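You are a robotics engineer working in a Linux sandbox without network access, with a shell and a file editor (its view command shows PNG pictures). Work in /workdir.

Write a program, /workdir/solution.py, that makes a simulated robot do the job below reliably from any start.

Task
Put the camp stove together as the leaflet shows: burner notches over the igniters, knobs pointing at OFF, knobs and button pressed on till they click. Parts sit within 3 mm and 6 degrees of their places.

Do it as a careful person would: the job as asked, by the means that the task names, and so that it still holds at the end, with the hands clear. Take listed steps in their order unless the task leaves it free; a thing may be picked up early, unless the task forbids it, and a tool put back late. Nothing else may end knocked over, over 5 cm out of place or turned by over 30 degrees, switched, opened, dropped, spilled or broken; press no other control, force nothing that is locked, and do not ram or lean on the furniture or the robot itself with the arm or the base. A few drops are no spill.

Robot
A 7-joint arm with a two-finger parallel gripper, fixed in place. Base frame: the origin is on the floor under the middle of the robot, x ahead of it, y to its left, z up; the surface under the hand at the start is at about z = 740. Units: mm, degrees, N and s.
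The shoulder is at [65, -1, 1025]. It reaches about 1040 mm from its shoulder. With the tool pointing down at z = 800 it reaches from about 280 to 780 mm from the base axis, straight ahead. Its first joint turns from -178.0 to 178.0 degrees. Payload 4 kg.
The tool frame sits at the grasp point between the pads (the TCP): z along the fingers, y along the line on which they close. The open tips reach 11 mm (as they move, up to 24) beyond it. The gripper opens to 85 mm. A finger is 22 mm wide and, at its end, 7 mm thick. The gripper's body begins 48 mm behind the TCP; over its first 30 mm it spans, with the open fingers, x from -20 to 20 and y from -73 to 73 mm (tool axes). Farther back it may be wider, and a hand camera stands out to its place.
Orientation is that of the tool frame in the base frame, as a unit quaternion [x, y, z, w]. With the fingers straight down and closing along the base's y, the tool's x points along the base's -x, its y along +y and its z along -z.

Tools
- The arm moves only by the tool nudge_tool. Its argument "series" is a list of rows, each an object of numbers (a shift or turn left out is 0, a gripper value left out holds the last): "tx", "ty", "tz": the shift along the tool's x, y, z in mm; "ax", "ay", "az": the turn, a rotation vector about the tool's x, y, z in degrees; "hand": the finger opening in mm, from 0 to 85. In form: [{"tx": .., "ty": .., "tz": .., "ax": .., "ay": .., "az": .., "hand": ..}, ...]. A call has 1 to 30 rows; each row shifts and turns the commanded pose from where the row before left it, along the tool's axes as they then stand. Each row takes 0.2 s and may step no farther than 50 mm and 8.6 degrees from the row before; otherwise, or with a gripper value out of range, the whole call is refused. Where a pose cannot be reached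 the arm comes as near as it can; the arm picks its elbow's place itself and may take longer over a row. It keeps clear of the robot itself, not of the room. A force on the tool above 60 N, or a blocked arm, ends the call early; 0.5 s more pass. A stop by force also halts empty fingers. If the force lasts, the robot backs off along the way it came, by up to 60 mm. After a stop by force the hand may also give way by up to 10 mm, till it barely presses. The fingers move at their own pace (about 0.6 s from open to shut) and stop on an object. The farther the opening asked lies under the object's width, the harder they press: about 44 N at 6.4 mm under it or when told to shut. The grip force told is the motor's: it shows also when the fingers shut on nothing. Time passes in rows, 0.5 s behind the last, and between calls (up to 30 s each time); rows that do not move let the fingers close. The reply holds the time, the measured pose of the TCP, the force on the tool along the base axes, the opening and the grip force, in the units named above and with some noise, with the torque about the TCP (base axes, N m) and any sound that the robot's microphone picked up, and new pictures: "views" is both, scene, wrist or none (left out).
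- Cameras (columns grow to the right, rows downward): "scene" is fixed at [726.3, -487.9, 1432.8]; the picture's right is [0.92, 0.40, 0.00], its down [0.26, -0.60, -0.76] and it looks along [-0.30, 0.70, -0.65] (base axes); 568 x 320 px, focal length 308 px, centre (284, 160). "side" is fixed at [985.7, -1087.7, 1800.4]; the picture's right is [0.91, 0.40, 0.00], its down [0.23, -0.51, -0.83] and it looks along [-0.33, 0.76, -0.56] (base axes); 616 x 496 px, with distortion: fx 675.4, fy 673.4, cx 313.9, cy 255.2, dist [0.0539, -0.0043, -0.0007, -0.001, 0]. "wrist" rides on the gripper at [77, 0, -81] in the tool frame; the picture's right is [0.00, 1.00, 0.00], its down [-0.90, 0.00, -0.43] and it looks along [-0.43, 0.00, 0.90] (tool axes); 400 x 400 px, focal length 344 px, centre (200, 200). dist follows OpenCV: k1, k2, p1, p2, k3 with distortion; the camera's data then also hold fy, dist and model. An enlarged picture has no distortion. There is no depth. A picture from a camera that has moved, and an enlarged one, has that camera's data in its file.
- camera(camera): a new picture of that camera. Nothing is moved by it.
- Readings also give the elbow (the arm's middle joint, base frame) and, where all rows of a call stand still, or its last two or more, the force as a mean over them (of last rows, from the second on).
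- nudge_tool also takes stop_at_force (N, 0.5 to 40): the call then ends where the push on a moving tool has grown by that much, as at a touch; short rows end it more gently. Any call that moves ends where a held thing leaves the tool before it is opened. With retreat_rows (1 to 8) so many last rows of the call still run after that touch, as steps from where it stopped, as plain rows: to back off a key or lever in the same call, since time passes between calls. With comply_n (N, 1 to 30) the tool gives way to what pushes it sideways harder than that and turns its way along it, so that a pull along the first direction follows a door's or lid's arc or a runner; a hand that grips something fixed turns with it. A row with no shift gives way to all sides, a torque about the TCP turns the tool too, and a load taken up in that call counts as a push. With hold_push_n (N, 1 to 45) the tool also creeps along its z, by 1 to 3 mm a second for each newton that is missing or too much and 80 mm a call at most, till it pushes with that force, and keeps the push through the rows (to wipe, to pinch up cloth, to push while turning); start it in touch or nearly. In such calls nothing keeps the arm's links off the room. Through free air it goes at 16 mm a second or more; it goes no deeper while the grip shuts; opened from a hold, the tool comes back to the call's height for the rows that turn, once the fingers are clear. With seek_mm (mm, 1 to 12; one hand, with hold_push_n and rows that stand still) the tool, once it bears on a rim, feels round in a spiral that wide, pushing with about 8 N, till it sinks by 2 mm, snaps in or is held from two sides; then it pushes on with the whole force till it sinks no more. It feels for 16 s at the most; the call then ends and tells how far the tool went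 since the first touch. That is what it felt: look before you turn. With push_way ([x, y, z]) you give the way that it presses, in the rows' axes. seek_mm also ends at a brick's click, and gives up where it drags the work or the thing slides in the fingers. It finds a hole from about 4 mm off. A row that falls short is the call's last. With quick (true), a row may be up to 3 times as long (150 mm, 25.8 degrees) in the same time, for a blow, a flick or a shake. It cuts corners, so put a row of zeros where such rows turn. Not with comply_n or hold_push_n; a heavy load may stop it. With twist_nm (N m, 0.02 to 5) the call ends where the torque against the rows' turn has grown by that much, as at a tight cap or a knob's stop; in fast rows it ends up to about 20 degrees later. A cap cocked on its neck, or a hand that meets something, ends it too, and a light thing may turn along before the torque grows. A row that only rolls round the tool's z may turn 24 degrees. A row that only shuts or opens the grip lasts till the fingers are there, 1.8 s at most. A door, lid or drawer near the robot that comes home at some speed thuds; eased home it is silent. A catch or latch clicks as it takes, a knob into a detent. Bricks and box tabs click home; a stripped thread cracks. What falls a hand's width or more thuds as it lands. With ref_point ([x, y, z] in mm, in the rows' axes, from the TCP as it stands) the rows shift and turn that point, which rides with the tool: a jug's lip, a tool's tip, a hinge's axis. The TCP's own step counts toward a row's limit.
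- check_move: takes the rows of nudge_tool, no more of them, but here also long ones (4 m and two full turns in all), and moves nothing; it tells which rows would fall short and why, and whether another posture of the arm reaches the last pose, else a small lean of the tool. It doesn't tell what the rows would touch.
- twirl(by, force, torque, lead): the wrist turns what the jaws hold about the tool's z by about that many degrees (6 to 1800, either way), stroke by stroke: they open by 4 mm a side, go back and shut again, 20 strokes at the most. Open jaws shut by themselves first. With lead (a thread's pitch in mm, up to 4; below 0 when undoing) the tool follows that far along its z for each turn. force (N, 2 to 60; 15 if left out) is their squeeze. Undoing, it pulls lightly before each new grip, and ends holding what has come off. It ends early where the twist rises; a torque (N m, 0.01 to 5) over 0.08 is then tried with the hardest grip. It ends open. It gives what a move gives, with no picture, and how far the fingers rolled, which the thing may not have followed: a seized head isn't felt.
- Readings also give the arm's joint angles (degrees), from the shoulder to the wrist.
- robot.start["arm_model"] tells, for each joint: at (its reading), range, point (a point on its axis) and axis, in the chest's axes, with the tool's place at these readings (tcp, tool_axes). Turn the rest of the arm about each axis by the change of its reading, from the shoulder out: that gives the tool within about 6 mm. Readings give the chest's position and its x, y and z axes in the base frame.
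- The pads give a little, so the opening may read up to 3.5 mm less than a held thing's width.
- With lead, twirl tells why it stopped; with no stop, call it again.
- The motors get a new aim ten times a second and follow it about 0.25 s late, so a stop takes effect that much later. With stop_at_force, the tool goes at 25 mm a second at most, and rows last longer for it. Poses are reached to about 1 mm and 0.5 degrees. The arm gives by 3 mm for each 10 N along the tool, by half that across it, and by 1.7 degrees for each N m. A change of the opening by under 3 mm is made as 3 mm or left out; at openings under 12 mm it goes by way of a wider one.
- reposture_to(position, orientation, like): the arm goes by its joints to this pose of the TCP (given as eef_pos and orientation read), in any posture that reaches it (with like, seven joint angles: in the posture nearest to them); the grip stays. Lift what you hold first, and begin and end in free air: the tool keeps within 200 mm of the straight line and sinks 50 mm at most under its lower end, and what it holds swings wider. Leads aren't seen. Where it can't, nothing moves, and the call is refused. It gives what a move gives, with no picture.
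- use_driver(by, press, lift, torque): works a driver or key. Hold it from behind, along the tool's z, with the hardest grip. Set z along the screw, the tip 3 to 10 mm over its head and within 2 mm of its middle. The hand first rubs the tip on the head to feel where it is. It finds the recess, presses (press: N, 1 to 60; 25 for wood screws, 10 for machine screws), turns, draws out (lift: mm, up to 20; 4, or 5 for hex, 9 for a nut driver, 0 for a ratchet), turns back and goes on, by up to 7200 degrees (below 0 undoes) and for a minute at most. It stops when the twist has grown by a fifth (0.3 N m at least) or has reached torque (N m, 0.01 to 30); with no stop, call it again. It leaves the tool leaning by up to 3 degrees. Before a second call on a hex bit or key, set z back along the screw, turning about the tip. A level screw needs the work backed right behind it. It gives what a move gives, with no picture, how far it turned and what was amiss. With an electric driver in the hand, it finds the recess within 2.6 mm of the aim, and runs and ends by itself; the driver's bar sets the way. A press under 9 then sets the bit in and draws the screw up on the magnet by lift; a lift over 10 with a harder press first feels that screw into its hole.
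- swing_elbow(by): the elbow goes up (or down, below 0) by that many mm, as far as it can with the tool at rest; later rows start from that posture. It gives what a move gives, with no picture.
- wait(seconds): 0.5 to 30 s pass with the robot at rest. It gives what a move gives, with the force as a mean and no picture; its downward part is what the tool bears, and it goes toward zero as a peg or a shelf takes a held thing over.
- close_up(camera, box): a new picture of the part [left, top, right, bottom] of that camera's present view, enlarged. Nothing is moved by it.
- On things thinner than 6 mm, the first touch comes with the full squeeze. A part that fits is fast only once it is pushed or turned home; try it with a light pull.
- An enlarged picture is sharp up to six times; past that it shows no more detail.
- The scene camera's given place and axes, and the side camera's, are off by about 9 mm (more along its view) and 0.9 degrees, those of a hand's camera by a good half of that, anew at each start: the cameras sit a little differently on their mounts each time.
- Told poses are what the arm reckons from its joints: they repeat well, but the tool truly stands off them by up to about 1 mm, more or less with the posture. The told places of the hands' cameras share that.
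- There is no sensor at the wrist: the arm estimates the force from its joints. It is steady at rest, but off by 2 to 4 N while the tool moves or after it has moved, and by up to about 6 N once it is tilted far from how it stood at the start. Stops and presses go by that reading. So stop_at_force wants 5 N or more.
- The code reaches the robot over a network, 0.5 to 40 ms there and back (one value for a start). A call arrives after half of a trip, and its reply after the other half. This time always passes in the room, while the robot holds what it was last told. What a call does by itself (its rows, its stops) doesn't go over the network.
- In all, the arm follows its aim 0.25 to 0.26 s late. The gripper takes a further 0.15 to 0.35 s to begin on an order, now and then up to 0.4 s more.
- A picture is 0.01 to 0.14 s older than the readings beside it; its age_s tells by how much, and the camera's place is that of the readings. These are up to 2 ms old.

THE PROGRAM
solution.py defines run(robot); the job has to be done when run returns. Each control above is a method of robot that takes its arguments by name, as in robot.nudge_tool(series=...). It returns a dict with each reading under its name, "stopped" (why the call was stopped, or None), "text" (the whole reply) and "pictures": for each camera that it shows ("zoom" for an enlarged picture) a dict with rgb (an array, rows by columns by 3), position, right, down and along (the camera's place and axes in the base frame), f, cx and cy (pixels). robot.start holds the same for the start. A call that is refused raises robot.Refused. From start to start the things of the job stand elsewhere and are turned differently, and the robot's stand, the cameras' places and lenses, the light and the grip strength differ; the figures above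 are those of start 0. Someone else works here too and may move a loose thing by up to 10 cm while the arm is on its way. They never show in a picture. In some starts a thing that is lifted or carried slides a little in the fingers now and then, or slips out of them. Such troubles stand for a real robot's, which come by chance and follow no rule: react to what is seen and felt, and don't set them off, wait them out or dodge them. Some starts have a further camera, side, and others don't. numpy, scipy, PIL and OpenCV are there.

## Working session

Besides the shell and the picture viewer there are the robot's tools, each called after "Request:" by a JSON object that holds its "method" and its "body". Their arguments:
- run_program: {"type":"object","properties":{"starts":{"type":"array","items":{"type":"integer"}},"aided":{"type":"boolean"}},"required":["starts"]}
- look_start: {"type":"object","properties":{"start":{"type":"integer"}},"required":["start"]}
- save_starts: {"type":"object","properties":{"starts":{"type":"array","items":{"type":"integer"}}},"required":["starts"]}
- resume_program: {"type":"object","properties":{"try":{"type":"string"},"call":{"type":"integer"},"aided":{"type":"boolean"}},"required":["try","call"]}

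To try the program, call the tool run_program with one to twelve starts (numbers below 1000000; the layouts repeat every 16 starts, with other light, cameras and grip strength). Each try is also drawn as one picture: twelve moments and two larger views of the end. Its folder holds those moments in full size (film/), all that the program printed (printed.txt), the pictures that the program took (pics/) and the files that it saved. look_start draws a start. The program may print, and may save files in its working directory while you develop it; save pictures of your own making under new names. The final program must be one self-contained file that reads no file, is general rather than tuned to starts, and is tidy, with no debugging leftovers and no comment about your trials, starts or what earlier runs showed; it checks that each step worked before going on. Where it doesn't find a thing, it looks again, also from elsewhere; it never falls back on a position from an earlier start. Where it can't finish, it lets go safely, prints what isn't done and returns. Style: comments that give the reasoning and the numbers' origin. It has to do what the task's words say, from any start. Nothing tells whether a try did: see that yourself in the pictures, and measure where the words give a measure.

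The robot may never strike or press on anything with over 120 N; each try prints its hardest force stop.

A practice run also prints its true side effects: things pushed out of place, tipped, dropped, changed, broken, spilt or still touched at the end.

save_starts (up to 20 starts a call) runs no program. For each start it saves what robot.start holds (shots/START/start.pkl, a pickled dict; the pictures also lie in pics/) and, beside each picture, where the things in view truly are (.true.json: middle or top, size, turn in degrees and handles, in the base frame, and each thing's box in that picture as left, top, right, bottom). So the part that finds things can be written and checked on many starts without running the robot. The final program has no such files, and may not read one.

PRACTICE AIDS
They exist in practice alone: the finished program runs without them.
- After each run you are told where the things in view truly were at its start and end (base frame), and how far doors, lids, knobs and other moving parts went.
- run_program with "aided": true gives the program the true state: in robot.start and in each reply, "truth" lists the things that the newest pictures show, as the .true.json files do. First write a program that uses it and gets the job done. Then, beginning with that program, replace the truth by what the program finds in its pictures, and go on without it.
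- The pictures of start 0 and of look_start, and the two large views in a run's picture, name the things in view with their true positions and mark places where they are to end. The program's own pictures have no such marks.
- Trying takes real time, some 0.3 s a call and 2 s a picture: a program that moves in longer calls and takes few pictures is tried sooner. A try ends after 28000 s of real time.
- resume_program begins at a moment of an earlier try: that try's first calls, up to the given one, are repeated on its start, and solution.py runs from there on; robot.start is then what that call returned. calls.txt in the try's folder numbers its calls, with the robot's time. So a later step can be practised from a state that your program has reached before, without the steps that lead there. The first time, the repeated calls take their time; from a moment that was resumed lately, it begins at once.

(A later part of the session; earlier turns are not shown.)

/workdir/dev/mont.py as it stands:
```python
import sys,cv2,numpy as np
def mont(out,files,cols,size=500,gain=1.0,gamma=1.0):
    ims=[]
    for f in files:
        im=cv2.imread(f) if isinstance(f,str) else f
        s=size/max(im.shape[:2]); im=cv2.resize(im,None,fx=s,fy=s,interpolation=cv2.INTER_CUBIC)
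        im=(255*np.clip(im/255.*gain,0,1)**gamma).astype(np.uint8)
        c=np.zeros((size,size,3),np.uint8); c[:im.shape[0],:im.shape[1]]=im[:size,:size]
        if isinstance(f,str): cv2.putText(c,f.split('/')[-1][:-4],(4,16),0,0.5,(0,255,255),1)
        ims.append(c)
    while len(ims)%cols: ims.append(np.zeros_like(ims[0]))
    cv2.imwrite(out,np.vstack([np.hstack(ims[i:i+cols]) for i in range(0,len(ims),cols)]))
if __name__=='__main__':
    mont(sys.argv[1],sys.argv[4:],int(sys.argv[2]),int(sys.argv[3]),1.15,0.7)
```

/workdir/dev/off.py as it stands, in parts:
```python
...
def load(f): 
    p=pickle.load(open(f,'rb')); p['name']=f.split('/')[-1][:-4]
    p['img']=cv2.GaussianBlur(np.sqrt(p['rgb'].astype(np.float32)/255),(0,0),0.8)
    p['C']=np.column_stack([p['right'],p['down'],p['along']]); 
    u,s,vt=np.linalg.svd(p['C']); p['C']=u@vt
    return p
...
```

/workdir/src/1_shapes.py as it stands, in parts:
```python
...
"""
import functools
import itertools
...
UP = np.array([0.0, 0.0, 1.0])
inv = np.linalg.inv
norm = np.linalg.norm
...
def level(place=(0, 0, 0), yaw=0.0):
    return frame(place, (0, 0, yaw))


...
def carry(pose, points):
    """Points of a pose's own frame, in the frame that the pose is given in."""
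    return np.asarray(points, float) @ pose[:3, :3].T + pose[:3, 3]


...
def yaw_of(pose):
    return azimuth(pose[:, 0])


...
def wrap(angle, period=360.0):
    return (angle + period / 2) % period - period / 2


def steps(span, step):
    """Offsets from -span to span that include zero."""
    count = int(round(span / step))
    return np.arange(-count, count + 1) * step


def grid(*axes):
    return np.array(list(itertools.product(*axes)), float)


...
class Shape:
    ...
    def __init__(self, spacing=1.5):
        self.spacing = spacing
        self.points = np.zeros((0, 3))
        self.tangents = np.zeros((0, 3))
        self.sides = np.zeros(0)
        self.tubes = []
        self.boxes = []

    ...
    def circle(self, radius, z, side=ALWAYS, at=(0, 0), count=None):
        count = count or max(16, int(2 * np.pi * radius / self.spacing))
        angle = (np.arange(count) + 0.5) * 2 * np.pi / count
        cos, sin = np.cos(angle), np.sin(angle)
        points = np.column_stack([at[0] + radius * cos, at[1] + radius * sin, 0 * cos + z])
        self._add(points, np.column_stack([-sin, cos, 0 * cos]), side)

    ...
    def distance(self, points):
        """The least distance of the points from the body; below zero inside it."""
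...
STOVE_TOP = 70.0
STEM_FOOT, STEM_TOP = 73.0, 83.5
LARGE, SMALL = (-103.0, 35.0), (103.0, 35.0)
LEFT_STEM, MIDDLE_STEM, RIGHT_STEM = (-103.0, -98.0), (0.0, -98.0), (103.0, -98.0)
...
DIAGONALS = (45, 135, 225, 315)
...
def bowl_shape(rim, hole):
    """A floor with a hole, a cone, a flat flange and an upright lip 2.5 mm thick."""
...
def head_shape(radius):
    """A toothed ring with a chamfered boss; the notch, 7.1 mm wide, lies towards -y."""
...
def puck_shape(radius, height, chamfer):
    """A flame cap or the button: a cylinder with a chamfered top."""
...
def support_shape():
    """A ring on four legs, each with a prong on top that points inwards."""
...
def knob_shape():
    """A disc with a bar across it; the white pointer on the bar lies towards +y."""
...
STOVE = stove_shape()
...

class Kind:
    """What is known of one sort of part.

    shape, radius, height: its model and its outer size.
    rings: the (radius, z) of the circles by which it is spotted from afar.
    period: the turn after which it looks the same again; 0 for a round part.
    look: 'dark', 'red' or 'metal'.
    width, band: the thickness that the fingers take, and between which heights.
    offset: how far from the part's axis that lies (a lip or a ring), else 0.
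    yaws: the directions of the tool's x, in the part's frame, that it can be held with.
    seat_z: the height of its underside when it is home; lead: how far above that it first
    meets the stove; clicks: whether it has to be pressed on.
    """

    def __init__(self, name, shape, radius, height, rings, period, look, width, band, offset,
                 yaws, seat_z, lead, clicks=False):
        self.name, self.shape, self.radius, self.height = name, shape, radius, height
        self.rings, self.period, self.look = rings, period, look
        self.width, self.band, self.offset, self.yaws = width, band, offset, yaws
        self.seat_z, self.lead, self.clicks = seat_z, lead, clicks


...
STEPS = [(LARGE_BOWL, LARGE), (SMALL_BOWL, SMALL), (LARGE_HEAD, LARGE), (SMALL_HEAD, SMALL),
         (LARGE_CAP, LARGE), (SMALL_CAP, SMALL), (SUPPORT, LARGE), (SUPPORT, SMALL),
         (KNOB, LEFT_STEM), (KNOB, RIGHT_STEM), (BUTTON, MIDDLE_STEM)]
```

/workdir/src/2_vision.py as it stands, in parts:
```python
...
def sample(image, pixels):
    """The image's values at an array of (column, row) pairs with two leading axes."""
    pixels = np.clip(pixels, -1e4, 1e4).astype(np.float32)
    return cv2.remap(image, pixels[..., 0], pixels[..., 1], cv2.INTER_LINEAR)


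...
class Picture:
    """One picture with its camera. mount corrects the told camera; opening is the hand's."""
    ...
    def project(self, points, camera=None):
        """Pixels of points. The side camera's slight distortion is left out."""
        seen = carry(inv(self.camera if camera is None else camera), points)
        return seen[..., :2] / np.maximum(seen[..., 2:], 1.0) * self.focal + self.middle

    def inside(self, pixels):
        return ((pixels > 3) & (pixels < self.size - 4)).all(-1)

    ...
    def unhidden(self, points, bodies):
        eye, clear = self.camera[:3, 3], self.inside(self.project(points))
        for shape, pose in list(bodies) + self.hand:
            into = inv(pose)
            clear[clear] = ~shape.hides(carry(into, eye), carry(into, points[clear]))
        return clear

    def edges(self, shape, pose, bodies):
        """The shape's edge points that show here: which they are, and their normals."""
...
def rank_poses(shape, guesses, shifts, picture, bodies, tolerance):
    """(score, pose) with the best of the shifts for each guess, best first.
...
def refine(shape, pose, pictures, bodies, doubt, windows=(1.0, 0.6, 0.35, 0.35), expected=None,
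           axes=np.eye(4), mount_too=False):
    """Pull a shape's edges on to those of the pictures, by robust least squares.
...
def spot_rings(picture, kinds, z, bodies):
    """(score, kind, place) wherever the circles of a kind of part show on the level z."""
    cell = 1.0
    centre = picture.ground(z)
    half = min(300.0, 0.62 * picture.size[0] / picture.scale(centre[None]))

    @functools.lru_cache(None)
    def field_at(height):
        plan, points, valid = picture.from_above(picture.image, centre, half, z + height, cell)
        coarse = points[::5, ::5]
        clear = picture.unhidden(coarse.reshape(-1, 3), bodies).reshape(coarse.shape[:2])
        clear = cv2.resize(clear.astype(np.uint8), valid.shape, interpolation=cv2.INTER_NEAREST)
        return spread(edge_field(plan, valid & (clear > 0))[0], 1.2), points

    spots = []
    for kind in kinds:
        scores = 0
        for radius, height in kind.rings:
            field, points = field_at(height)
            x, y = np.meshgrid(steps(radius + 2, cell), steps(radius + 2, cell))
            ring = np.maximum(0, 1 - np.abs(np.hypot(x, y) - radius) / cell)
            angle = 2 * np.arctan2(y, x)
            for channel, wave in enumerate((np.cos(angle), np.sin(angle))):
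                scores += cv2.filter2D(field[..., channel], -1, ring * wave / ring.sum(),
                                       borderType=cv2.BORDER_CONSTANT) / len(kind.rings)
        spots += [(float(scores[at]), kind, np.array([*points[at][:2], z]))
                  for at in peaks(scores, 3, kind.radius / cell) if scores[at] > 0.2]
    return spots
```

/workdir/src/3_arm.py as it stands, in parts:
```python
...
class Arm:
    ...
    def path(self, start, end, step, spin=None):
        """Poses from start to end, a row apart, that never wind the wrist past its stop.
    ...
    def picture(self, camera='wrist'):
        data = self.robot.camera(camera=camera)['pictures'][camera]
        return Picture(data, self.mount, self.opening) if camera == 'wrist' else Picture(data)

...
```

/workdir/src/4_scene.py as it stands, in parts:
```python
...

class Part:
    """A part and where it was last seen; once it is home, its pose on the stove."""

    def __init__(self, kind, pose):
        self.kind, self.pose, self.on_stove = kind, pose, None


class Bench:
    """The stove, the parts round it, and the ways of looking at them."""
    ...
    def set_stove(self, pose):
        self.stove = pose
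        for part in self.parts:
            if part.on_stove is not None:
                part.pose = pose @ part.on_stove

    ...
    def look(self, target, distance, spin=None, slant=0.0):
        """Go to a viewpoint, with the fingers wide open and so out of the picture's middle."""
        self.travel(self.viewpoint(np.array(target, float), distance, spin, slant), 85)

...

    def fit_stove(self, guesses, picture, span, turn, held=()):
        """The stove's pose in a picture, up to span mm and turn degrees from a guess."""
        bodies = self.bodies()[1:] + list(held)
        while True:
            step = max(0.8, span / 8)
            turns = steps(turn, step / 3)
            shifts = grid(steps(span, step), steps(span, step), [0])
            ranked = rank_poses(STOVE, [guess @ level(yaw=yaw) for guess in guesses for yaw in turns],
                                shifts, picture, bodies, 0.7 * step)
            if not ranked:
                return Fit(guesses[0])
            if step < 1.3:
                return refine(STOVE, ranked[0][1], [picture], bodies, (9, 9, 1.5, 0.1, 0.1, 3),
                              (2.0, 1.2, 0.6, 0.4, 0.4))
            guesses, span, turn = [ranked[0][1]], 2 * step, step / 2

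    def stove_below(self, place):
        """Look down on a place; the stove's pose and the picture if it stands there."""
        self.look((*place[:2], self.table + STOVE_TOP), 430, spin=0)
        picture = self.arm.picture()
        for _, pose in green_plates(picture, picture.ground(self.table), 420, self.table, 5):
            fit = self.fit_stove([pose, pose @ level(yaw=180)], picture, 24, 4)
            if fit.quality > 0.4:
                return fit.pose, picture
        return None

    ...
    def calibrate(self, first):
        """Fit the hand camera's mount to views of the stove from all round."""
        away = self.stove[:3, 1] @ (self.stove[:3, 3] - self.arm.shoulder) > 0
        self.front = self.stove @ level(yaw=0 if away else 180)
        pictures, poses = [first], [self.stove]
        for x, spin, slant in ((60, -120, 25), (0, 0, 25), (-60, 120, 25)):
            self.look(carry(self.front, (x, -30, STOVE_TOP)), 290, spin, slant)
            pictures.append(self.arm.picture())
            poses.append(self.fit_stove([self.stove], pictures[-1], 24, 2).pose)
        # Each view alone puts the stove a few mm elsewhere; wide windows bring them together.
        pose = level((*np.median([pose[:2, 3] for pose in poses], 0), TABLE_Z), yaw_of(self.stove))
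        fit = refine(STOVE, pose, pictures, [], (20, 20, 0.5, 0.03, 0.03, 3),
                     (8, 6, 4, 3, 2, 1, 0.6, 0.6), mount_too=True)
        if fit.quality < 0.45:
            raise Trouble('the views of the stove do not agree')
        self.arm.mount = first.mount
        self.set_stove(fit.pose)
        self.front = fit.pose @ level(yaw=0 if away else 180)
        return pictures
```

```bash
cd /workdir; cat runs/007_start1/pics/0*_wrist.json | tail -c 700; echo; ls shots/1 shots/1/pics 2>/dev/null; python3 -c "
import json
d=json.load(open('shots/1/pics/000_scene.true.json')) if __import__('os').path.exists('shots/1/pics/000_scene.true.json') else None
print(d)" | head -c 1500; cat dev/off.py; cat runs/007_start1/printed.txt | head
```

```text
, -0.9786, 0.0109], "along": [-0.0037, -0.0104, -1.0], "f": 344.3, "cx": 200.0, "cy": 200.0, "age_s": 0.039}{"position": [333.0, 248.6, 1140.3], "right": [0.6707, -0.7417, 0.0018], "down": [-0.7417, -0.6706, 0.0146], "along": [-0.0097, -0.0112, -0.9999], "f": 344.3, "cx": 200.0, "cy": 200.0, "age_s": 0.043}{"position": [547.0, 63.2, 1138.5], "right": [0.1279, -0.9918, -0.0011], "down": [-0.9918, -0.1279, 0.0064], "along": [-0.0065, 0.0002, -1.0], "f": 344.3, "cx": 200.0, "cy": 200.0, "age_s": 0.03}{"position": [702.4, 235.5, 1138.6], "right": [0.345, -0.9386, 0.0002], "down": [-0.9385, -0.3448, 0.015], "along": [-0.014, -0.0055, -0.9999], "f": 344.3, "cx": 200.0, "cy": 200.0, "age_s": 0.047}
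shots/1:
pics
start.pkl

shots/1/pics:
000_scene.json
000_scene.png
000_scene.true.json
000_side.json
000_side.png
000_side.true.json
000_wrist.json
000_wrist.png
000_wrist.true.json
{'time_s': 0.0, 'things': [{'name': 'camp stove', 'centre': [410.0, 497.0, 782.0], 'size': [420.0, 287.0, 83.0], 'yaw': -47.0, 'tilt': 0, 'foot_top_z': [740.0, 823.0], 'box': [276, 96, 375, 191]}, {'name': 'large drip bowl', 'centre': [-117.0, 651.0, 753.0], 'size': [134.0, 134.0, 27.0], 'yaw': -137.0, 'tilt': 0, 'foot_top_z': [740.0, 767.0], 'box': [223, 76, 251, 96]}, {'name': 'large burner head', 'centre': [166.0, 426.0, 750.0], 'size': [57.0, 58.0, 20.0], 'yaw': -163.0, 'tilt': 0, 'foot_top_z': [740.0, 760.0], 'box': [257, 129, 270, 141]}, {'name': 'large flame cap', 'centre': [45.0, 500.0, 746.0], 'size': [59.0, 59.0, 11.0], 'yaw': 110.0, 'tilt': 0, 'foot_top_z': [740.0, 751.0], 'box': [242, 111, 255, 122]}, {'name': 'pan support', 'centre': [147.0, 761.0, 761.0], 'size': [177.0, 177.0, 41.0], 'yaw': -57.0, 'tilt': 0, 'foot_top_z': [740.0, 781.0], 'box': [276, 76, 312, 101]}, {'name': 'small drip bowl', 'centre': [508.0, 54.0, 753.0], 'size': [115.0, 115.0, 27.0], 'yaw': -86.0, 'tilt': 0, 'foot_top_z': [740.0, 767.0], 'box': [278, 225, 314, 261]}, {'name': 'small burner head', 'centre': [737.0, 66.0, 750.0], 'size': [44.0, 44.0, 20.0], 'yaw': -19.0, 'tilt': 0, 'foot_top_z': [740.0, 760.0], 'box': [357, 266, 373, 282]}, {'name': 'small flame cap', 'centre': [410.0, 224.0, 746.0], 'size': [45.0, 45.0, 11.0], 'yaw': 147.0, 'tilt': 0, 'foot_top_z': [740.0, 751.0], 'box': [287, 187, 299, 199]}, {'name': 'pan support', 'centre': [704.0, 271.0, 761.0], 'size': [177.0, 177.0, 41import numpy as np, cv2, pickle, glob, sys
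from scipy.spatial.transform import Rotation as Rot
from scipy.optimize import least_squares
from scipy.ndimage import map_coordinates
def load(f): 
    p=pickle.load(open(f,'rb')); p['name']=f.split('/')[-1][:-4]
    p['img']=cv2.GaussianBlur(np.sqrt(p['rgb'].astype(np.float32)/255),(0,0),0.8)
    p['C']=np.column_stack([p['right'],p['down'],p['along']]); 
    u,s,vt=np.linalg.svd(p['C']); p['C']=u@vt
    return p
def cam(p,cal):
    return p['position']+p['C']@cal[:3], p['C']@Rot.from_rotvec(np.radians(cal[3:6])).as_matrix()
def proj(p,cal,P):
    o,C=cam(p,cal); d=(P-o)@C
    return d[:,:2]/d[:,2:]*p['f']*(1+(cal[6] if len(cal)>6 else 0))+[p['cx']-0.5,p['cy']-0.5]
def Rz(a): return Rot.from_euler('z',a,degrees=True).as_matrix()
def ortho(p,cal,o,yaw,z,xr,yr,res):
    xs=np.arange(xr[0],xr[1],res); ys=np.arange(yr[1],yr[0],-res)
    X,Y=np.meshgrid(xs,ys); P=np.stack([X,Y,0*X],-1).reshape(-1,3)@Rz(yaw).T+[o[0],o[1],z]
    uv=proj(p,cal,P).astype(np.float32).reshape(*X.shape,2)
    return cv2.remap(p['rgb'],uv[...,0],uv[...,1],cv2.INTER_CUBIC)
def find_edges(p,uv,n,w):
    s=np.arange(-w-1,w+1.01,0.5)
    g=(uv[:,None]+s[None,:,None]*n[:,None]).astype(np.float32)
    pr=cv2.remap(p['img'],g[...,0],g[...,1],cv2.INTER_CUBIC,borderMode=cv2.BORDER_REPLICATE)
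    d=np.linalg.norm(pr[:,2:]-pr[:,:-2],axis=2); s=s[1:-1]
    pk=(d[:,1:-1]>=d[:,:-2])&(d[:,1:-1]>d[:,2:])
    sc=np.where(pk,np.minimum(d[:,1:-1],0.04)*np.exp(-0.5*(s[1:-1]/(0.7*w))**2),0)
    k=sc.argmax(1)+1; i=np.arange(len(k))
    a,b,c=d[i,k-1],d[i,k],d[i,k+1]
    off=s[k]+0.25*(a-c)/np.minimum(a-2*b+c,-1e-9)
    ok=(sc.max(1)>0)&(b>0.008)&(uv.min(1)>3)&(uv.max(1)<396)
    return off,ok,b
[68.2, 5.0, 0.5, 90.0, 0.0, 85.1, 90.2] 1.9
stove [402.  483.5 736.7] -47.01 6.3
stove [403.1 491.1 739.4] -46.96 mount [-0.16 -1.15 -2.42] [ 0.72 -0.36 -0.07] 25.6
[86.7, 49.5, 18.1, 38.3, -16.4, 68.2, 6.1] 30.3
[95.4, 27.2, -0.8, 78.5, 0.7, 49.4, -0.6] 32.9
[74.6, -0.2, -2.6, 114.8, -0.6, 40.5, 1.2] 35.4
[56.1, -12.5, 10.9, 124.7, 5.3, 42.9, -5.9] 37.4
[37.7, 5.1, 33.6, 110.2, -6.2, 40.5, 6.3] 39.5
[35.5, 31.6, 27.1, 73.8, -20.0, 53.8, 13.7] 41.5
cpu 2.4190521169999997
```

```bash
cd /workdir; cat > dev/lib.py <<'EOF'
import glob, json, sys, os, time
import numpy as np
from PIL import Image
src=''.join(open(f).read() for f in sorted(glob.glob('/workdir/src/[1-9]*.py')))
exec(compile(src,'src','exec'))
def load(f):
    d=json.load(open(f[:-4]+'.json')); d['rgb']=np.array(Image.open(f).convert('RGB'))
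    return d
def truth(s):
    t={}
    for f in glob.glob(f'/workdir/shots/{s%16}/pics/*.true.json'):
        for x in json.load(open(f))['things']: t[(x['name'],tuple(x['centre']))]=x
    return list(t.values())
def survey_dir(s):
    return '/workdir/runs/006_start0' if s==0 else glob.glob(f'/workdir/runs/00[78]_start{s}')[0]
def survey(s):
    d=survey_dir(s); cal=np.load(d+'/cal.npz')
    return cal,[Picture(load(f),cal['mount'],85) for f in sorted(glob.glob(d+'/pics/*wrist.png'))[-6:]]
def draw(pic,items,bodies=(),scale=2):
    im=cv2.resize(pic.rgb,None,fx=scale,fy=scale,interpolation=cv2.INTER_CUBIC)
    for shape,pose in items:
        which,n=pic.edges(shape,pose,[b for b in bodies if b[0] is not shape])
        for u in (pic.project(carry(pose,shape.points[which]))+0.5)*scale-0.5:
            cv2.circle(im,(int(round(u[0]*16)),int(round(u[1]*16))),12,(255,0,0),-1,cv2.LINE_AA,4)
    return im
EOF
python3 dev/mont.py /tmp/m.png 6 300 $(for s in 1 4 5 8 13; do ls runs/00[78]_start$s/pics/*wrist.png | tail -6; done)
```

```text
(no output)
```

View /tmp/m.png

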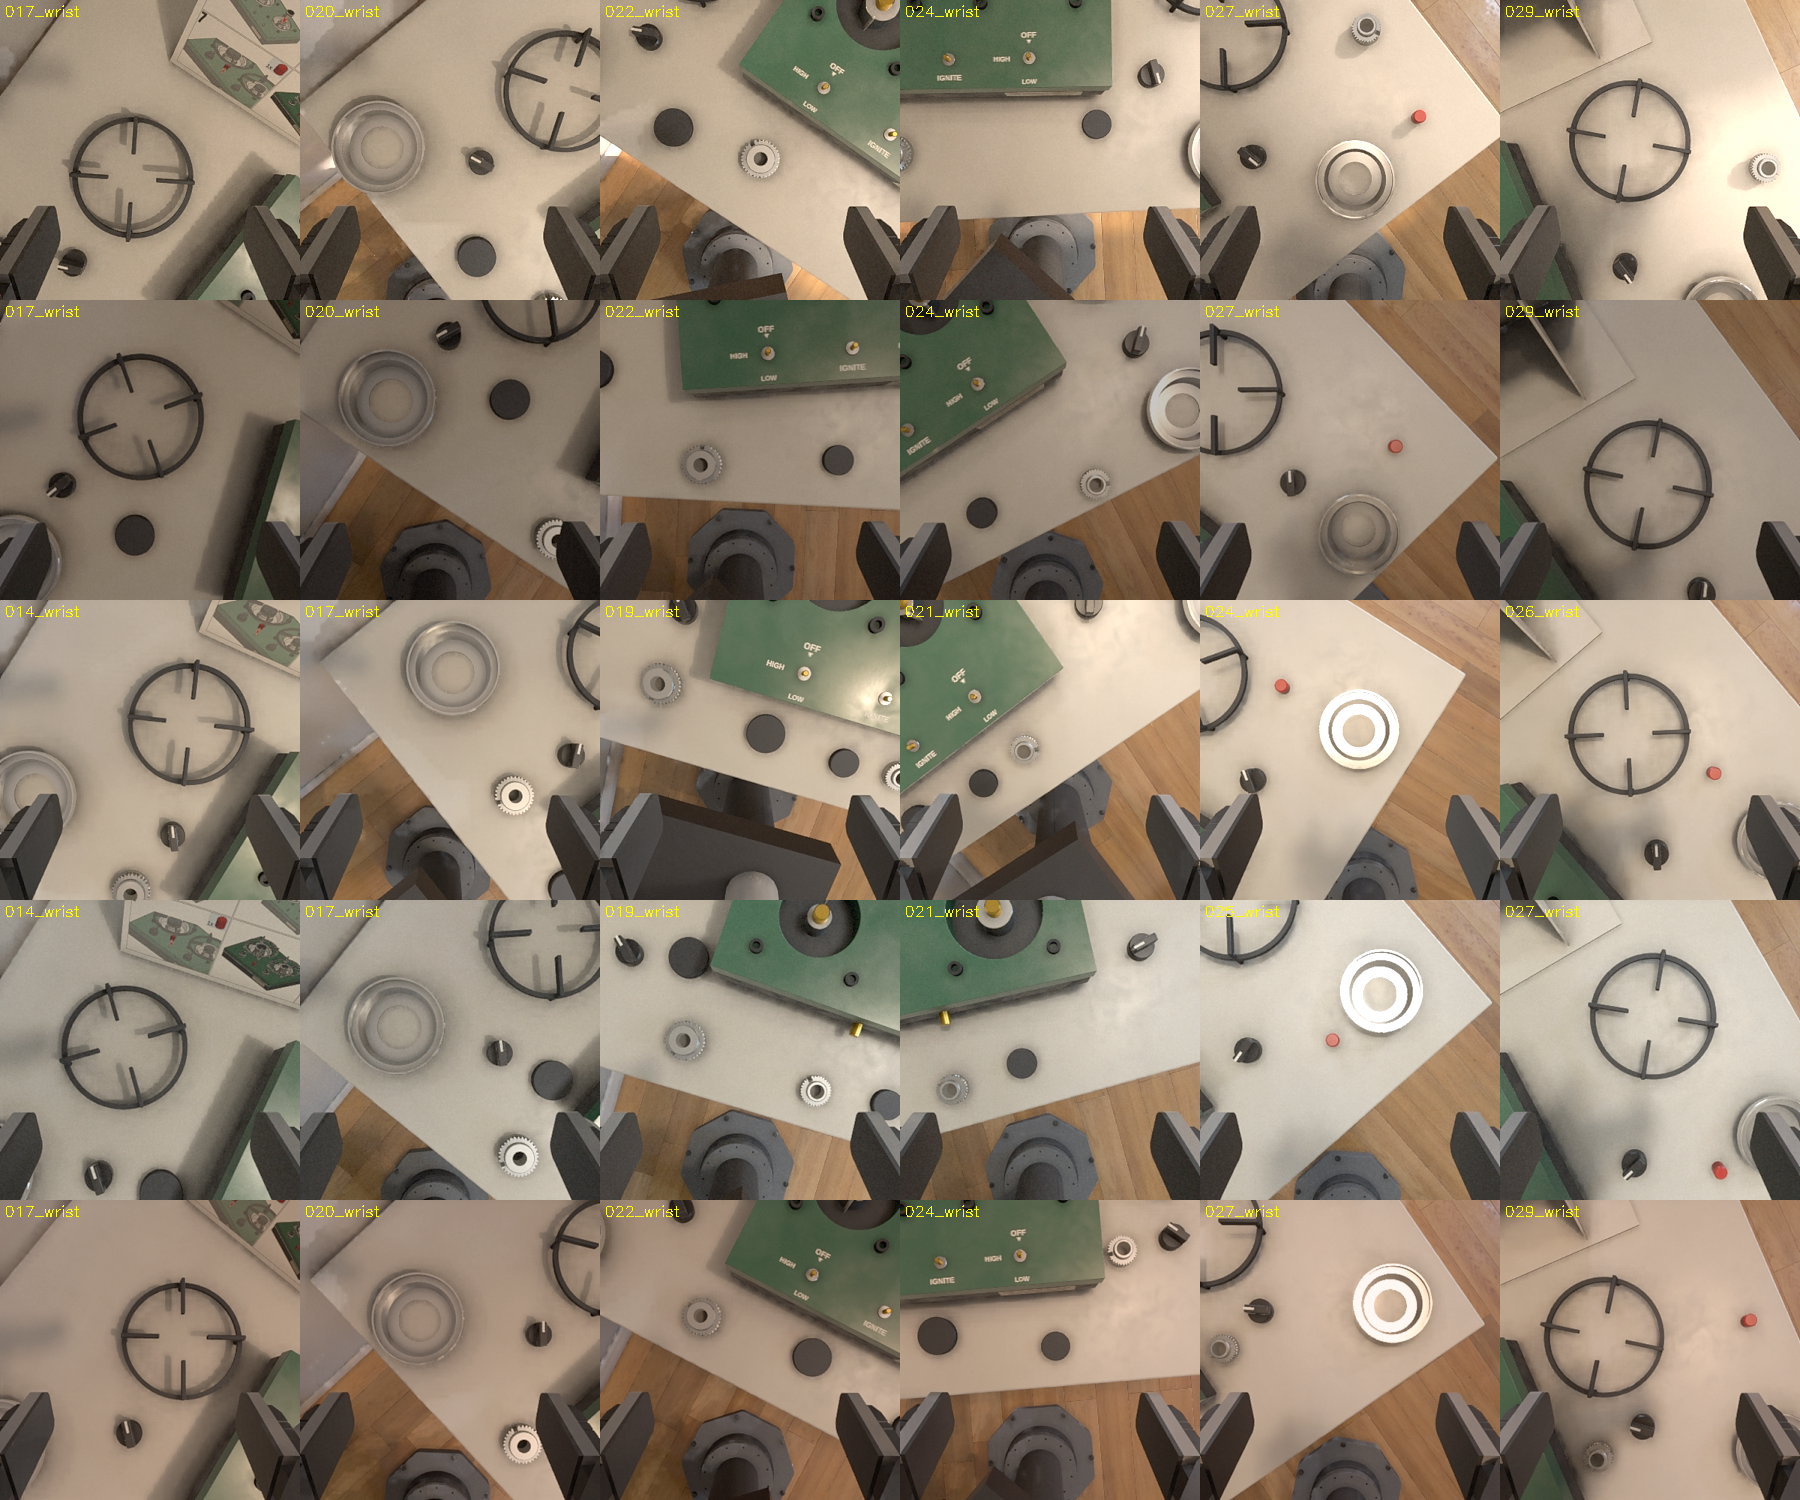

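```bash
cd /workdir; cat > dev/det.py <<'EOF'
import sys; sys.path.insert(0,'/workdir/dev')
from lib import *
KINDS=list(dict.fromkeys(k for k,_ in STEPS))
def tone(picture,kind,pose):
    a=np.radians(np.arange(0,360,10)); ring=np.column_stack([np.cos(a),np.sin(a),0*a])
    def colour(radii,z):
        pts=carry(pose,np.vstack([ring*r+UP*z for r in radii]))
        px=picture.project(pts); px=px[picture.inside(px)]
        if len(px)==0: return np.ones(3)
        return np.median(sample(picture.image,px[None])[0],0)**2
    if kind.offset: own=colour([kind.offset],kind.band[1])
    else: own=colour([0.5*kind.radius,0.75*kind.radius],kind.band[1])
    round_=colour([kind.radius+12,kind.radius+18],0)
    return own/round_
rows=[]
for s in range(16):
    t0=time.time()
    cal,pics=survey(s); T=[t for t in truth(s) if t['name'] not in('camp stove','press leaflet')]
    bodies=[(STOVE,cal['stove'])]; z=cal['stove'][2,3]
    for i,p in enumerate(pics):
        for sc,kind,place in spot_rings(p,KINDS,z,bodies):
            guesses=[level(place,y) for y in np.arange(0,kind.period,{0:1,90:3,360:10}[kind.period])] or [level(place)]
            r=rank_poses(kind.shape,guesses,grid(steps(2,1),steps(2,1),[0]),p,bodies,1.0)
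            if not r: continue
            fit=refine(kind.shape,r[0][1],[p],bodies,(5,5,1,.05,.05,5),(1.5,1,0.6))
            t=min(T,key=lambda t:norm(np.subtract(t['centre'][:2],fit.pose[:2,3])))
            d=np.subtract(t['centre'][:2],fit.pose[:2,3])
            ok=t['name'].replace('stove ','')==kind.name and norm(d)<5
            rows.append(dict(s=s,i=i,kind=kind.name,ok=ok,sc=sc,rank=r[0][0],q=fit.quality,tone=tone(p,kind,fit.pose),d=d,near=t['name'],tc=tuple(t['centre']),dy=wrap(yaw_of(fit.pose)-t['yaw'],kind.period or 1),z=fit.pose[2,3]-z,place=fit.pose[:3,3]))
    print(s,time.time()-t0,len(rows),flush=True)
import pickle; pickle.dump(rows,open('/tmp/rows.pkl','wb'))
EOF
python3 dev/det.py; cat > /tmp/a.py <<'EOF'
import pickle,numpy as np
np.set_printoptions(precision=2,suppress=True,linewidth=200)
rows=pickle.load(open('/tmp/rows.pkl','rb'))
for k in dict.fromkeys(r['kind'] for r in rows):
    R=[r for r in rows if r['kind']==k]
    best={}
    for r in R:
        if r['ok'] and r['sc']>best.get((r['s'],r['tc']),{'sc':0})['sc']: best[(r['s'],r['tc'])]=r
    G=list(best.values()); B=[r for r in R if not r['ok']]
    print('==',k,len(G),len(B))
    for key in('sc','rank','q'):
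        print('  ',key,'good',np.percentile([r[key] for r in G],[0,10,50,100]),'bad',np.sort([r[key] for r in B])[-5:])
    print('   tone',np.percentile([r['tone'].mean() for r in G],[0,50,100]),'red',np.percentile([r['tone'][0]/r['tone'][1] for r in G],[0,50,100]),'d',np.percentile([np.linalg.norm(r['d']) for r in G],[50,100]),'dy',np.percentile([abs(r['dy']) for r in G],[50,90,100]))
    for r in sorted(B,key=lambda r:-r['sc'])[:4]: print('     bad',r['s'],r['i'],round(r['sc'],2),round(r['rank'],2),round(r['q'],2),r['tone'],r['near'],r['d'])
EOF
python3 /tmp/a.py
```

```text
0 13.376379013061523 125
1 13.003693580627441 244
2 12.365217685699463 365
3 12.931753158569336 488
4 12.263533592224121 606
5 12.995734453201294 728
6 12.824935913085938 849
7 13.437608480453491 982
8 12.596420288085938 1106
9 13.126403331756592 1232
10 13.145909309387207 1355
11 13.091288566589355 1479
12 12.158782720565796 1604
13 12.184393405914307 1724
14 11.840444564819336 1844
15 12.686473846435547 1966
== small drip bowl 16 66
   sc good [0.68 0.72 0.79 0.87] bad [0.4  0.4  0.41 0.41 0.45]
   rank good [0.56 0.57 0.64 0.72] bad [0.4  0.4  0.41 0.42 0.44]
   q good [0.69 0.72 0.82 0.94] bad [0.49 0.5  0.5  0.52 0.54]
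   tone [0.8  1.27 1.7 ] red [0.91 0.98 1.01] d [0.99 1.87] dy [0. 0. 0.]
     bad 7 1 0.45 0.44 0.54 [1.05 1.06 1.08] large drip bowl [-0.3   0.62]
     bad 5 1 0.41 0.35 0.39 [0.95 0.98 1.01] large drip bowl [ 5.21 10.63]
     bad 11 1 0.41 0.38 0.47 [0.95 0.95 0.97] large drip bowl [-0.53 -9.97]
     bad 3 1 0.4 0.38 0.4 [0.88 0.88 0.9 ] large drip bowl [-9.75  0.77]
== large burner head 16 240
   sc good [0.51 0.6  0.66 0.71] bad [0.61 0.62 0.62 0.63 0.67]
   rank good [0.48 0.57 0.64 0.75] bad [0.43 0.44 0.44 0.44 0.48]
   q good [0.63 0.65 0.76 0.96] bad [0.53 0.53 0.54 0.54 0.58]
   tone [0.9  1.32 1.48] red [0.95 0.98 0.99] d [0.73 2.07] dy [  1.63  52.12 139.  ]
     bad 9 2 0.67 0.43 0.58 [0.87 0.87 0.9 ] small burner head [-1.09  0.67]
     bad 12 3 0.63 0.41 0.54 [1.02 1.03 1.02] small burner head [ 0.69 -0.32]
     bad 2 3 0.62 0.43 0.5 [1.   0.99 1.  ] small burner head [ 0.26 -0.14]
     bad 8 2 0.62 0.39 0.45 [0.99 1.02 1.06] small burner head [ 0.53 -1.7 ]
== small burner head 16 244
   sc good [0.6  0.65 0.79 0.86] bad [0.58 0.58 0.58 0.6  0.6 ]
   rank good [0.49 0.54 0.63 0.73] bad [0.32 0.33 0.34 0.34 0.41]
   q good [0.66 0.71 0.83 0.94] bad [0.44 0.44 0.44 0.48 0.51]
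   tone [0.81 1.15 1.25] red [0.95 0.97 1.  ] d [0.76 2.97] dy [0.76 3.33 5.85]
     bad 11 2 0.6 0.18 0.27 [1.28 1.33 1.37] large burner head [-3.43  5.66]
     bad 7 1 0.6 0.16 0.31 [1.44 1.52 1.58] large burner head [-2.99  4.77]
     bad 0 1 0.58 0.21 0.23 [1.48 1.52 1.59] large burner head [-2.62  2.67]
     bad 14 1 0.58 0.14 0.26 [1.2  1.27 1.36] large burner head [ 2.18 -3.05]
== large flame cap 16 252
   sc good [0.79 0.83 0.89 0.95] bad [0.57 0.6  0.6  0.61 0.63]
   rank good [0.62 0.65 0.7  0.76] bad [0.44 0.44 0.45 0.48 0.48]
   q good [0.59 0.76 0.78 0.88] bad [0.59 0.6  0.61 0.62 0.63]
   tone [0.24 0.31 0.35] red [0.93 0.98 1.  ] d [0.96 1.41] dy [0. 0. 0.]
     bad 15 2 0.63 0.48 0.51 [1.12 1.15 1.21] large burner head [ 5.13 -3.47]
     bad 7 1 0.61 0.45 0.61 [1.22 1.2  1.16] large drip bowl [ 0.83 -2.67]
     bad 9 1 0.6 0.42 0.59 [1.28 1.26 1.18] large drip bowl [-1.02  3.53]
     bad 5 1 0.6 0.43 0.58 [1.26 1.22 1.15] large drip bowl [-2.1   3.95]
== small flame cap 16 261
   sc good [0.83 0.85 0.89 0.94] bad [0.88 0.89 0.92 0.92 0.96]
   rank good [0.62 0.66 0.7  0.76] bad [0.72 0.76 0.77 0.79 0.8 ]
   q good [0.52 0.63 0.79 0.83] bad [0.8  0.8  0.86 0.88 0.98]
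   tone [0.28 0.32 0.37] red [0.93 0.98 1.  ] d [0.92 2.3 ] dy [0. 0. 0.]
     bad 0 1 0.96 0.8 0.79 [1.34 1.37 1.43] large burner head [-2.51  2.65]
     bad 5 1 0.92 0.77 0.7 [1.41 1.45 1.51] large burner head [-0.44  3.9 ]
     bad 9 1 0.92 0.76 0.88 [1.3  1.34 1.4 ] large burner head [-2.9   2.38]
     bad 11 2 0.89 0.79 0.98 [1.2  1.23 1.25] large burner head [-0.38  1.25]
== pan support 32 25
   sc good [0.72 0.73 0.76 0.8 ] bad [0.25 0.26 0.27 0.27 0.27]
   rank good [0.55 0.57 0.63 0.71] bad [0.12 0.21 0.22 0.27 0.31]
   q good [0.81 0.82 0.87 0.92] bad [0.23 0.27 0.3  0.36 0.4 ]
   tone [0.23 0.3  0.34] red [0.94 0.99 1.03] d [0.77 1.94] dy [0.2  0.39 0.61]
     bad 7 1 0.27 0.06 0.15 [0.99 0.99 0.99] large drip bowl [23.88 12.6 ]
     bad 3 1 0.27 0.06 0.15 [0.99 0.99 0.99] large drip bowl [18.93 19.34]
     bad 13 1 0.27 0.04 0.15 [0.97 0.97 0.97] large drip bowl [-19.69   5.49]
     bad 0 1 0.26 0.04 0.16 [0.94 0.93 0.94] large drip bowl [-11.68  17.01]
== knob 32 213
   sc good [0.55 0.59 0.65 0.81] bad [0.65 0.66 0.66 0.66 0.67]
   rank good [0.46 0.52 0.58 0.68] bad [0.53 0.56 0.56 0.57 0.57]
   q good [0.61 0.65 0.75 0.83] bad [0.57 0.61 0.62 0.63 0.65]
   tone [0.19 0.3  0.58] red [0.97 1.01 1.07] d [0.68 2.25] dy [0.91 1.71 3.88]
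     bad 8 2 0.67 0.36 0.48 [1.14 1.17 1.22] small burner head [-3.94  0.62]
     bad 9 2 0.66 0.4 0.47 [1.13 1.16 1.21] small burner head [-4.87  3.33]
     bad 7 3 0.66 0.31 0.52 [0.9  0.93 0.95] small burner head [ 0.78 -3.24]
     bad 12 3 0.66 0.37 0.55 [1.16 1.19 1.18] small burner head [1.01 3.81]
== igniter button 16 260
   sc good [0.67 0.68 0.73 0.92] bad [0.93 0.93 0.94 0.94 0.96]
   rank good [0.51 0.59 0.65 0.78] bad [0.61 0.61 0.63 0.64 0.67]
   q good [0.73 0.76 0.85 1.  ] bad [0.65 0.65 0.65 0.68 0.72]
   tone [0.5  0.61 0.82] red [1.46 2.08 3.06] d [0.83 1.98] dy [0. 0. 0.]
     bad 1 4 0.96 0.56 0.55 [0.43 0.4  0.36] small burner head [-0.32  0.17]
     bad 13 3 0.94 0.57 0.55 [0.45 0.44 0.42] small burner head [-1.53  0.42]
     bad 2 3 0.94 0.58 0.59 [0.42 0.41 0.39] small burner head [-1.44  0.44]
     bad 0 1 0.93 0.45 0.45 [0.18 0.16 0.15] large burner head [-0.99  0.84]
== large drip bowl 16 64
   sc good [0.57 0.65 0.73 0.8 ] bad [0.43 0.43 0.43 0.43 0.46]
   rank good [0.54 0.58 0.65 0.74] bad [0.42 0.42 0.44 0.44 0.48]
   q good [0.76 0.81 0.86 0.93] bad [0.44 0.46 0.48 0.56 0.56]
   tone [0.96 1.   1.03] red [0.96 0.97 0.99] d [0.49 1.42] dy [0. 0. 0.]
     bad 7 4 0.46 0.32 0.4 [0.93 0.93 0.92] small drip bowl [-8.05  6.99]
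     bad 12 4 0.43 0.28 0.29 [0.98 0.98 0.96] small drip bowl [ 3.21 -9.85]
     bad 3 4 0.43 0.31 0.34 [0.99 0.98 0.99] small drip bowl [-6.05  6.71]
     bad 14 4 0.43 0.31 0.38 [0.91 0.9  0.9 ] small drip bowl [-7.1  -7.23]
```

```bash
cd /workdir; python3 - <<'EOF'
import re
s=open('src/1_shapes.py').read()
a=s.index('class Kind:')
s=s[:a]+'''@dataclasses.dataclass(eq=False)
class Kind:
    """What is known of one sort of part."""
    name: str
    shape: Shape
    radius: float
    height: float
    rings: list  # (radius, z) of the circles by which it is spotted from afar
    period: int  # the turn after which it looks the same again; 0 for a round part
    look: str  # 'dark', 'red' or 'metal'
    width: float  # the thickness that the fingers take
    band: tuple  # the heights between which they take it
    grips: list  # (x, y, yaw): where they take it, and the direction of the tool's x
    seat_z: float  # the height of its underside when it is home
    lead: float  # how far above that it first meets the stove
    clicks: bool = False


ALL_ROUND = range(0, 360, 15)


def grips_at(radius, directions, turns):
    """Grips at a radius, with the tool's x turned from the outward direction."""
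    return [(*level(yaw=direction)[:2, 0] * radius, direction + turn)
            for direction in directions for turn in turns]


def bowl_kind(name, rim, hole):
    # Wider than the gripper, so it is held by its lip, 1.5 mm above the flange. The
    # flange's underside, 16.5 mm up, comes to lie on the stove's top.
    return Kind(name, bowl_shape(rim, hole), rim, 26.7,
                rings=[(rim - 1.2, 27), (rim - 11.5, 20), (rim - 16.6, 3), (hole, 3)],
                period=0, look='metal', width=2.5, band=(20.2, 26.7),
                grips=grips_at(rim - 1.25, ALL_ROUND, (-90, 90)), seat_z=STOVE_TOP - 16.5, lead=28)


def head_kind(name, radius):
    # The notch stays within 55 degrees of the camera's side: in view, and off the pads.
    return Kind(name, head_shape(radius), radius, 20,
                rings=[(radius - 1, 14), (radius - 8, 20), (10.6, 20)],
                period=360, look='metal', width=2 * radius, band=(2.5, 14),
                grips=grips_at(0, [-90], range(-55, 56, 10)), seat_z=STOVE_TOP, lead=11.3)


def cap_kind(name, radius):
    # Its recess goes over the head's boss, 6 mm high.
    return Kind(name, puck_shape(radius, 11, 1.5), radius, 11, rings=[(radius, 10)],
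                period=0, look='dark', width=2 * radius, band=(1.8, 9.5),
                grips=grips_at(0, ALL_ROUND, [0]), seat_z=STOVE_TOP + 14, lead=6)


LARGE_BOWL = bowl_kind('large drip bowl', 67.3, 32.9)
SMALL_BOWL = bowl_kind('small drip bowl', 57.3, 25.9)
LARGE_HEAD = head_kind('large burner head', 29.0)
SMALL_HEAD = head_kind('small burner head', 22.0)
LARGE_CAP = cap_kind('large flame cap', 29.5)
SMALL_CAP = cap_kind('small flame cap', 22.5)
# Held by a prong's inner end, which is nearest to its centre of weight.
SUPPORT = Kind('pan support', support_shape(), 90, 41, rings=[(89.4, 20), (82.4, 20)],
               period=90, look='dark', width=5.5, band=(28.0, 40.2),
               grips=grips_at(48, DIAGONALS, (0, 180)), seat_z=STOVE_TOP, lead=7)
# Held by its bar, so that the pads set its direction.
KNOB = Kind('knob', knob_shape(), 18.8, 27.5, rings=[(18.6, 10)],
            period=360, look='dark', width=11.5, band=(15.2, 26.3),
            grips=grips_at(0, (90, 270), [0]), seat_z=STEM_FOOT, lead=10.5, clicks=True)
BUTTON = Kind('igniter button', puck_shape(10, 18, 2), 10, 18, rings=[(10, 14)],
              period=0, look='red', width=20.0, band=(4.0, 16),
              grips=grips_at(0, ALL_ROUND, [0]), seat_z=STEM_FOOT, lead=10.5, clicks=True)

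# The leaflet's steps 2 to 7. Every part goes on unturned in the stove's frame, which puts
# the notches over the igniters, the legs into the sockets and the pointers at OFF.
STEPS = [(LARGE_BOWL, LARGE), (SMALL_BOWL, SMALL), (LARGE_HEAD, LARGE), (SMALL_HEAD, SMALL),
         (LARGE_CAP, LARGE), (SMALL_CAP, SMALL), (SUPPORT, LARGE), (SUPPORT, SMALL),
         (KNOB, LEFT_STEM), (KNOB, RIGHT_STEM), (BUTTON, MIDDLE_STEM)]
KINDS = list(dict.fromkeys(kind for kind, _ in STEPS))
'''
s=s.replace('import functools','import dataclasses\nimport functools')
open('src/1_shapes.py','w').write(s)

s=open('src/2_vision.py').read()
s=s.replace('''if scores[at] > 0.2]
    return spots
''','''if scores[at] > 0.4]
    return spots


def has_look(picture, kind, place):
    """Whether the colour at a place is a kind's, measured against what lies round it."""
    angles = np.radians(np.arange(0, 360, 10))
    circle = np.column_stack([np.cos(angles), np.sin(angles), 0 * angles])

    def colour(radii, z):
        pixels = picture.project(np.vstack([place + r * circle + z * UP for r in radii]))
        pixels = pixels[picture.inside(pixels)]
        return np.median(sample(picture.image, pixels[None])[0], 0) ** 2 if len(pixels) else 1

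    hollow = kind.width < kind.radius / 4
    radii = [kind.radius - 4] if hollow else [0.5 * kind.radius, 0.75 * kind.radius]
    tone = colour(radii, kind.rings[0][1]) / colour([kind.radius + 12, kind.radius + 18], 0)
    tone = tone * np.ones(3)
    # Black parts have 0.2 to 0.6 of the table's brightness and bare metal 0.8 or more.
    if kind.look == 'red':
        return tone[0] > 1.25 * tone[1]
    return tone.mean() < 0.7 if kind.look == 'dark' else tone.mean() > 0.55


def search(shape, guesses, picture, bodies, span, turn):
    """The best (score, pose) within span mm and turn degrees of the guesses, coarse to fine."""
    reach = norm(shape.points[:, :2], axis=1).max()
    while True:
        step = max(0.6, span / 8)
        turn_step = np.degrees(1.3 * step / reach)
        poses = [guess @ level(yaw=yaw) for guess in guesses for yaw in steps(turn, turn_step)]
        shifts = grid(steps(span, step), steps(span, step), [0])
        ranked = rank_poses(shape, poses, shifts, picture, bodies, 0.7 * step)
        if not ranked:
            return 0.0, guesses[0]
        if step < 1.3:
            return ranked[0]
        guesses, span, turn = [ranked[0][1]], 2 * step, min(turn, 1.5 * turn_step)
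''')
open('src/2_vision.py','w').write(s)

s=open('src/4_scene.py').read()
a=s.index('    def fit_stove'); b=s.index('    def stove_below')
s=s[:a]+'''    def fit_stove(self, guesses, picture, span, turn):
        """The stove's pose in a picture, up to span mm and turn degrees from a guess."""
        bodies = self.bodies()[1:]
        _, pose = search(STOVE, guesses, picture, bodies, span, turn)
        return refine(STOVE, pose, [picture], bodies, (9, 9, 1.5, 0.1, 0.1, 3),
                      (2.0, 1.2, 0.6, 0.4, 0.4))

'''+s[b:]
s=s.replace("(20, 20, 0.5, 0.03, 0.03, 3)","(20, 20, 0.05, 0.03, 0.03, 3)")
s=s.replace("        return pictures\n",'''
    # ---- the loose parts

    def loose(self, kind=None):
        return [part for part in self.parts
                if part.on_stove is None and kind in (None, part.kind)]

    def sightings(self, picture):
        """The parts that stand on the table in a picture, the clearest first."""
        bodies, seen = self.bodies(*self.loose()), []
        for score, kind, place in spot_rings(picture, KINDS, self.table, bodies):
            if not has_look(picture, kind, place) or STOVE.distance(
                    carry(inv(self.stove), place[None] + UP)) < 0.8 * kind.radius:
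                continue
            guesses = [level(place, yaw) for yaw in range(0, kind.period or 1, kind.period // 36 or 1)]
            agreement, pose = rank_poses(kind.shape, guesses, grid(steps(2, 1), steps(2, 1), [0]),
                                         picture, bodies, 1.0)[0]
            fit = refine(kind.shape, pose, [picture], bodies, STANDING, (1.5, 1.0, 0.6))
            seen.append(Part(kind, fit.pose, (score + agreement + fit.quality) / 3))
        clearest = []
        for part in sorted(seen, key=lambda part: -part.merit):
            if part.merit > 0.5 and not any(part.overlaps(other) for other in clearest):
                clearest.append(part)
        return clearest

    def note(self, picture):
        """Bring the loose parts up to date with a picture; returns those that it shows."""
        seen = self.sightings(picture)
        for part in self.loose():
            points = carry(part.pose, part.kind.shape.points)
            in_view = picture.unhidden(points, self.bodies(part)).mean() > 0.95
            rivals = [other for other in seen if part.overlaps(other)]
            if in_view or any(other.kind is part.kind or other.merit > part.merit
                              for other in rivals):
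                self.parts.remove(part)
            else:
                seen = [other for other in seen if other not in rivals]
        self.parts += seen
        return seen

    def survey(self, enough, shift=0.0):
        """Look round the stove's sides and front, from 400 mm up, until enough() holds."""
        for x, y in ((-370, 40), (-400, -180), (-130, -200), (130, -200), (410, -180), (390, 40)):
            if enough():
                return
            self.look(carry(self.front, (x + np.sign(x) * shift, y - shift / 2, 0)), 400, spin=0)
            self.note(self.arm.picture())
''')
s=s.replace('''    def __init__(self, kind, pose):
        self.kind, self.pose, self.on_stove = kind, pose, None
''','''    def __init__(self, kind, pose, merit):
        self.kind, self.pose, self.merit, self.on_stove = kind, pose, merit, None

    def overlaps(self, other):
        apart = norm(self.pose[:2, 3] - other.pose[:2, 3])
        return apart < 0.8 * (self.kind.radius + other.kind.radius)
''')
s=s.replace('''

class Part:''','''STANDING = (5, 5, 0.5, 0.05, 0.05, 5)  # the doubt of a thing that stands on a known level


class Part:''')
open('src/4_scene.py','w').write(s)
EOF
cat > dev/det2.py <<'EOF'
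import sys; sys.path.insert(0,'/workdir/dev')
from lib import *
for s in range(16):
    t0=time.time()
    cal,pics=survey(s); T=[t for t in truth(s) if t['name'] not in('camp stove','press leaflet')]
    b=Bench(None); b.set_stove(cal['stove'])
    for p in pics: b.note(p)
    out=[]
    for p in b.parts:
        t=min(T,key=lambda t:norm(np.subtract(t['centre'][:2],p.pose[:2,3])))
        d=norm(np.subtract(t['centre'][:2],p.pose[:2,3]))
        if t['name'].replace('stove ','')!=p.kind.name or d>3: out.append((p.kind.name,t['name'],round(d,1),round(p.merit,2)))
    print(s,round(time.time()-t0,1),len(b.parts),round(min(p.merit for p in b.parts),2),out,flush=True)
EOF
python3 dev/det2.py
```

```text
0 7.9 11 0.62 []
1 7.6 10 0.57 []
2 7.3 10 0.6 []
3 7.8 11 0.54 []
4 7.1 11 0.55 []
5 7.7 11 0.6 []
6 7.4 11 0.58 []
7 8.3 11 0.53 [('knob', 'stove knob', np.float64(6.2), np.float64(0.53))]
8 7.7 11 0.54 []
9 8.3 11 0.6 []
10 8.1 11 0.62 []
11 8.3 11 0.6 []
12 8.5 11 0.52 [('knob', 'stove knob', np.float64(6.2), np.float64(0.52))]
13 8.2 11 0.51 [('knob', 'stove knob', np.float64(6.7), np.float64(0.51))]
14 7.7 11 0.52 [('knob', 'stove knob', np.float64(5.2), np.float64(0.52))]
15 8.3 11 0.55 []
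```

```bash
cd /workdir; python3 - <<'EOF'
s=open('src/4_scene.py').read()
a=s.index('    def note'); b=s.index('    def survey')
s=s[:a]+'''    def note(self, picture):
        """Bring the loose parts up to date with a picture."""
        for part in self.loose():
            shape, bodies = part.kind.shape, self.bodies(part)
            if (picture.unhidden(carry(part.pose, shape.points), bodies).mean() > 0.9 and
                    refine(shape, part.pose, [picture], bodies, STANDING, (2, 1, 0.6)).quality < 0.4):
                self.parts.remove(part)
        for seen in self.sightings(picture):
            rivals = [part for part in self.loose() if part.overlaps(seen)]
            if all(seen.merit > part.merit or (seen.merit > 0.6 and part.kind is seen.kind)
                   for part in rivals):
                self.parts = [part for part in self.parts if part not in rivals] + [seen]

'''+s[b:]
open('src/4_scene.py','w').write(s)
EOF
python3 dev/det2.py
```

```text
0 8.5 11 0.62 []
1 8.0 11 0.62 []
2 7.5 11 0.61 []
3 8.4 11 0.61 []
4 8.1 11 0.55 []
5 8.0 11 0.6 []
6 7.7 11 0.59 []
7 8.2 11 0.63 []
8 8.2 11 0.63 []
9 8.1 11 0.64 []
10 7.6 11 0.62 []
11 8.1 11 0.61 []
12 8.6 11 0.64 []
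13 9.0 11 0.61 []
14 8.5 11 0.64 []
15 8.6 11 0.6 []
```

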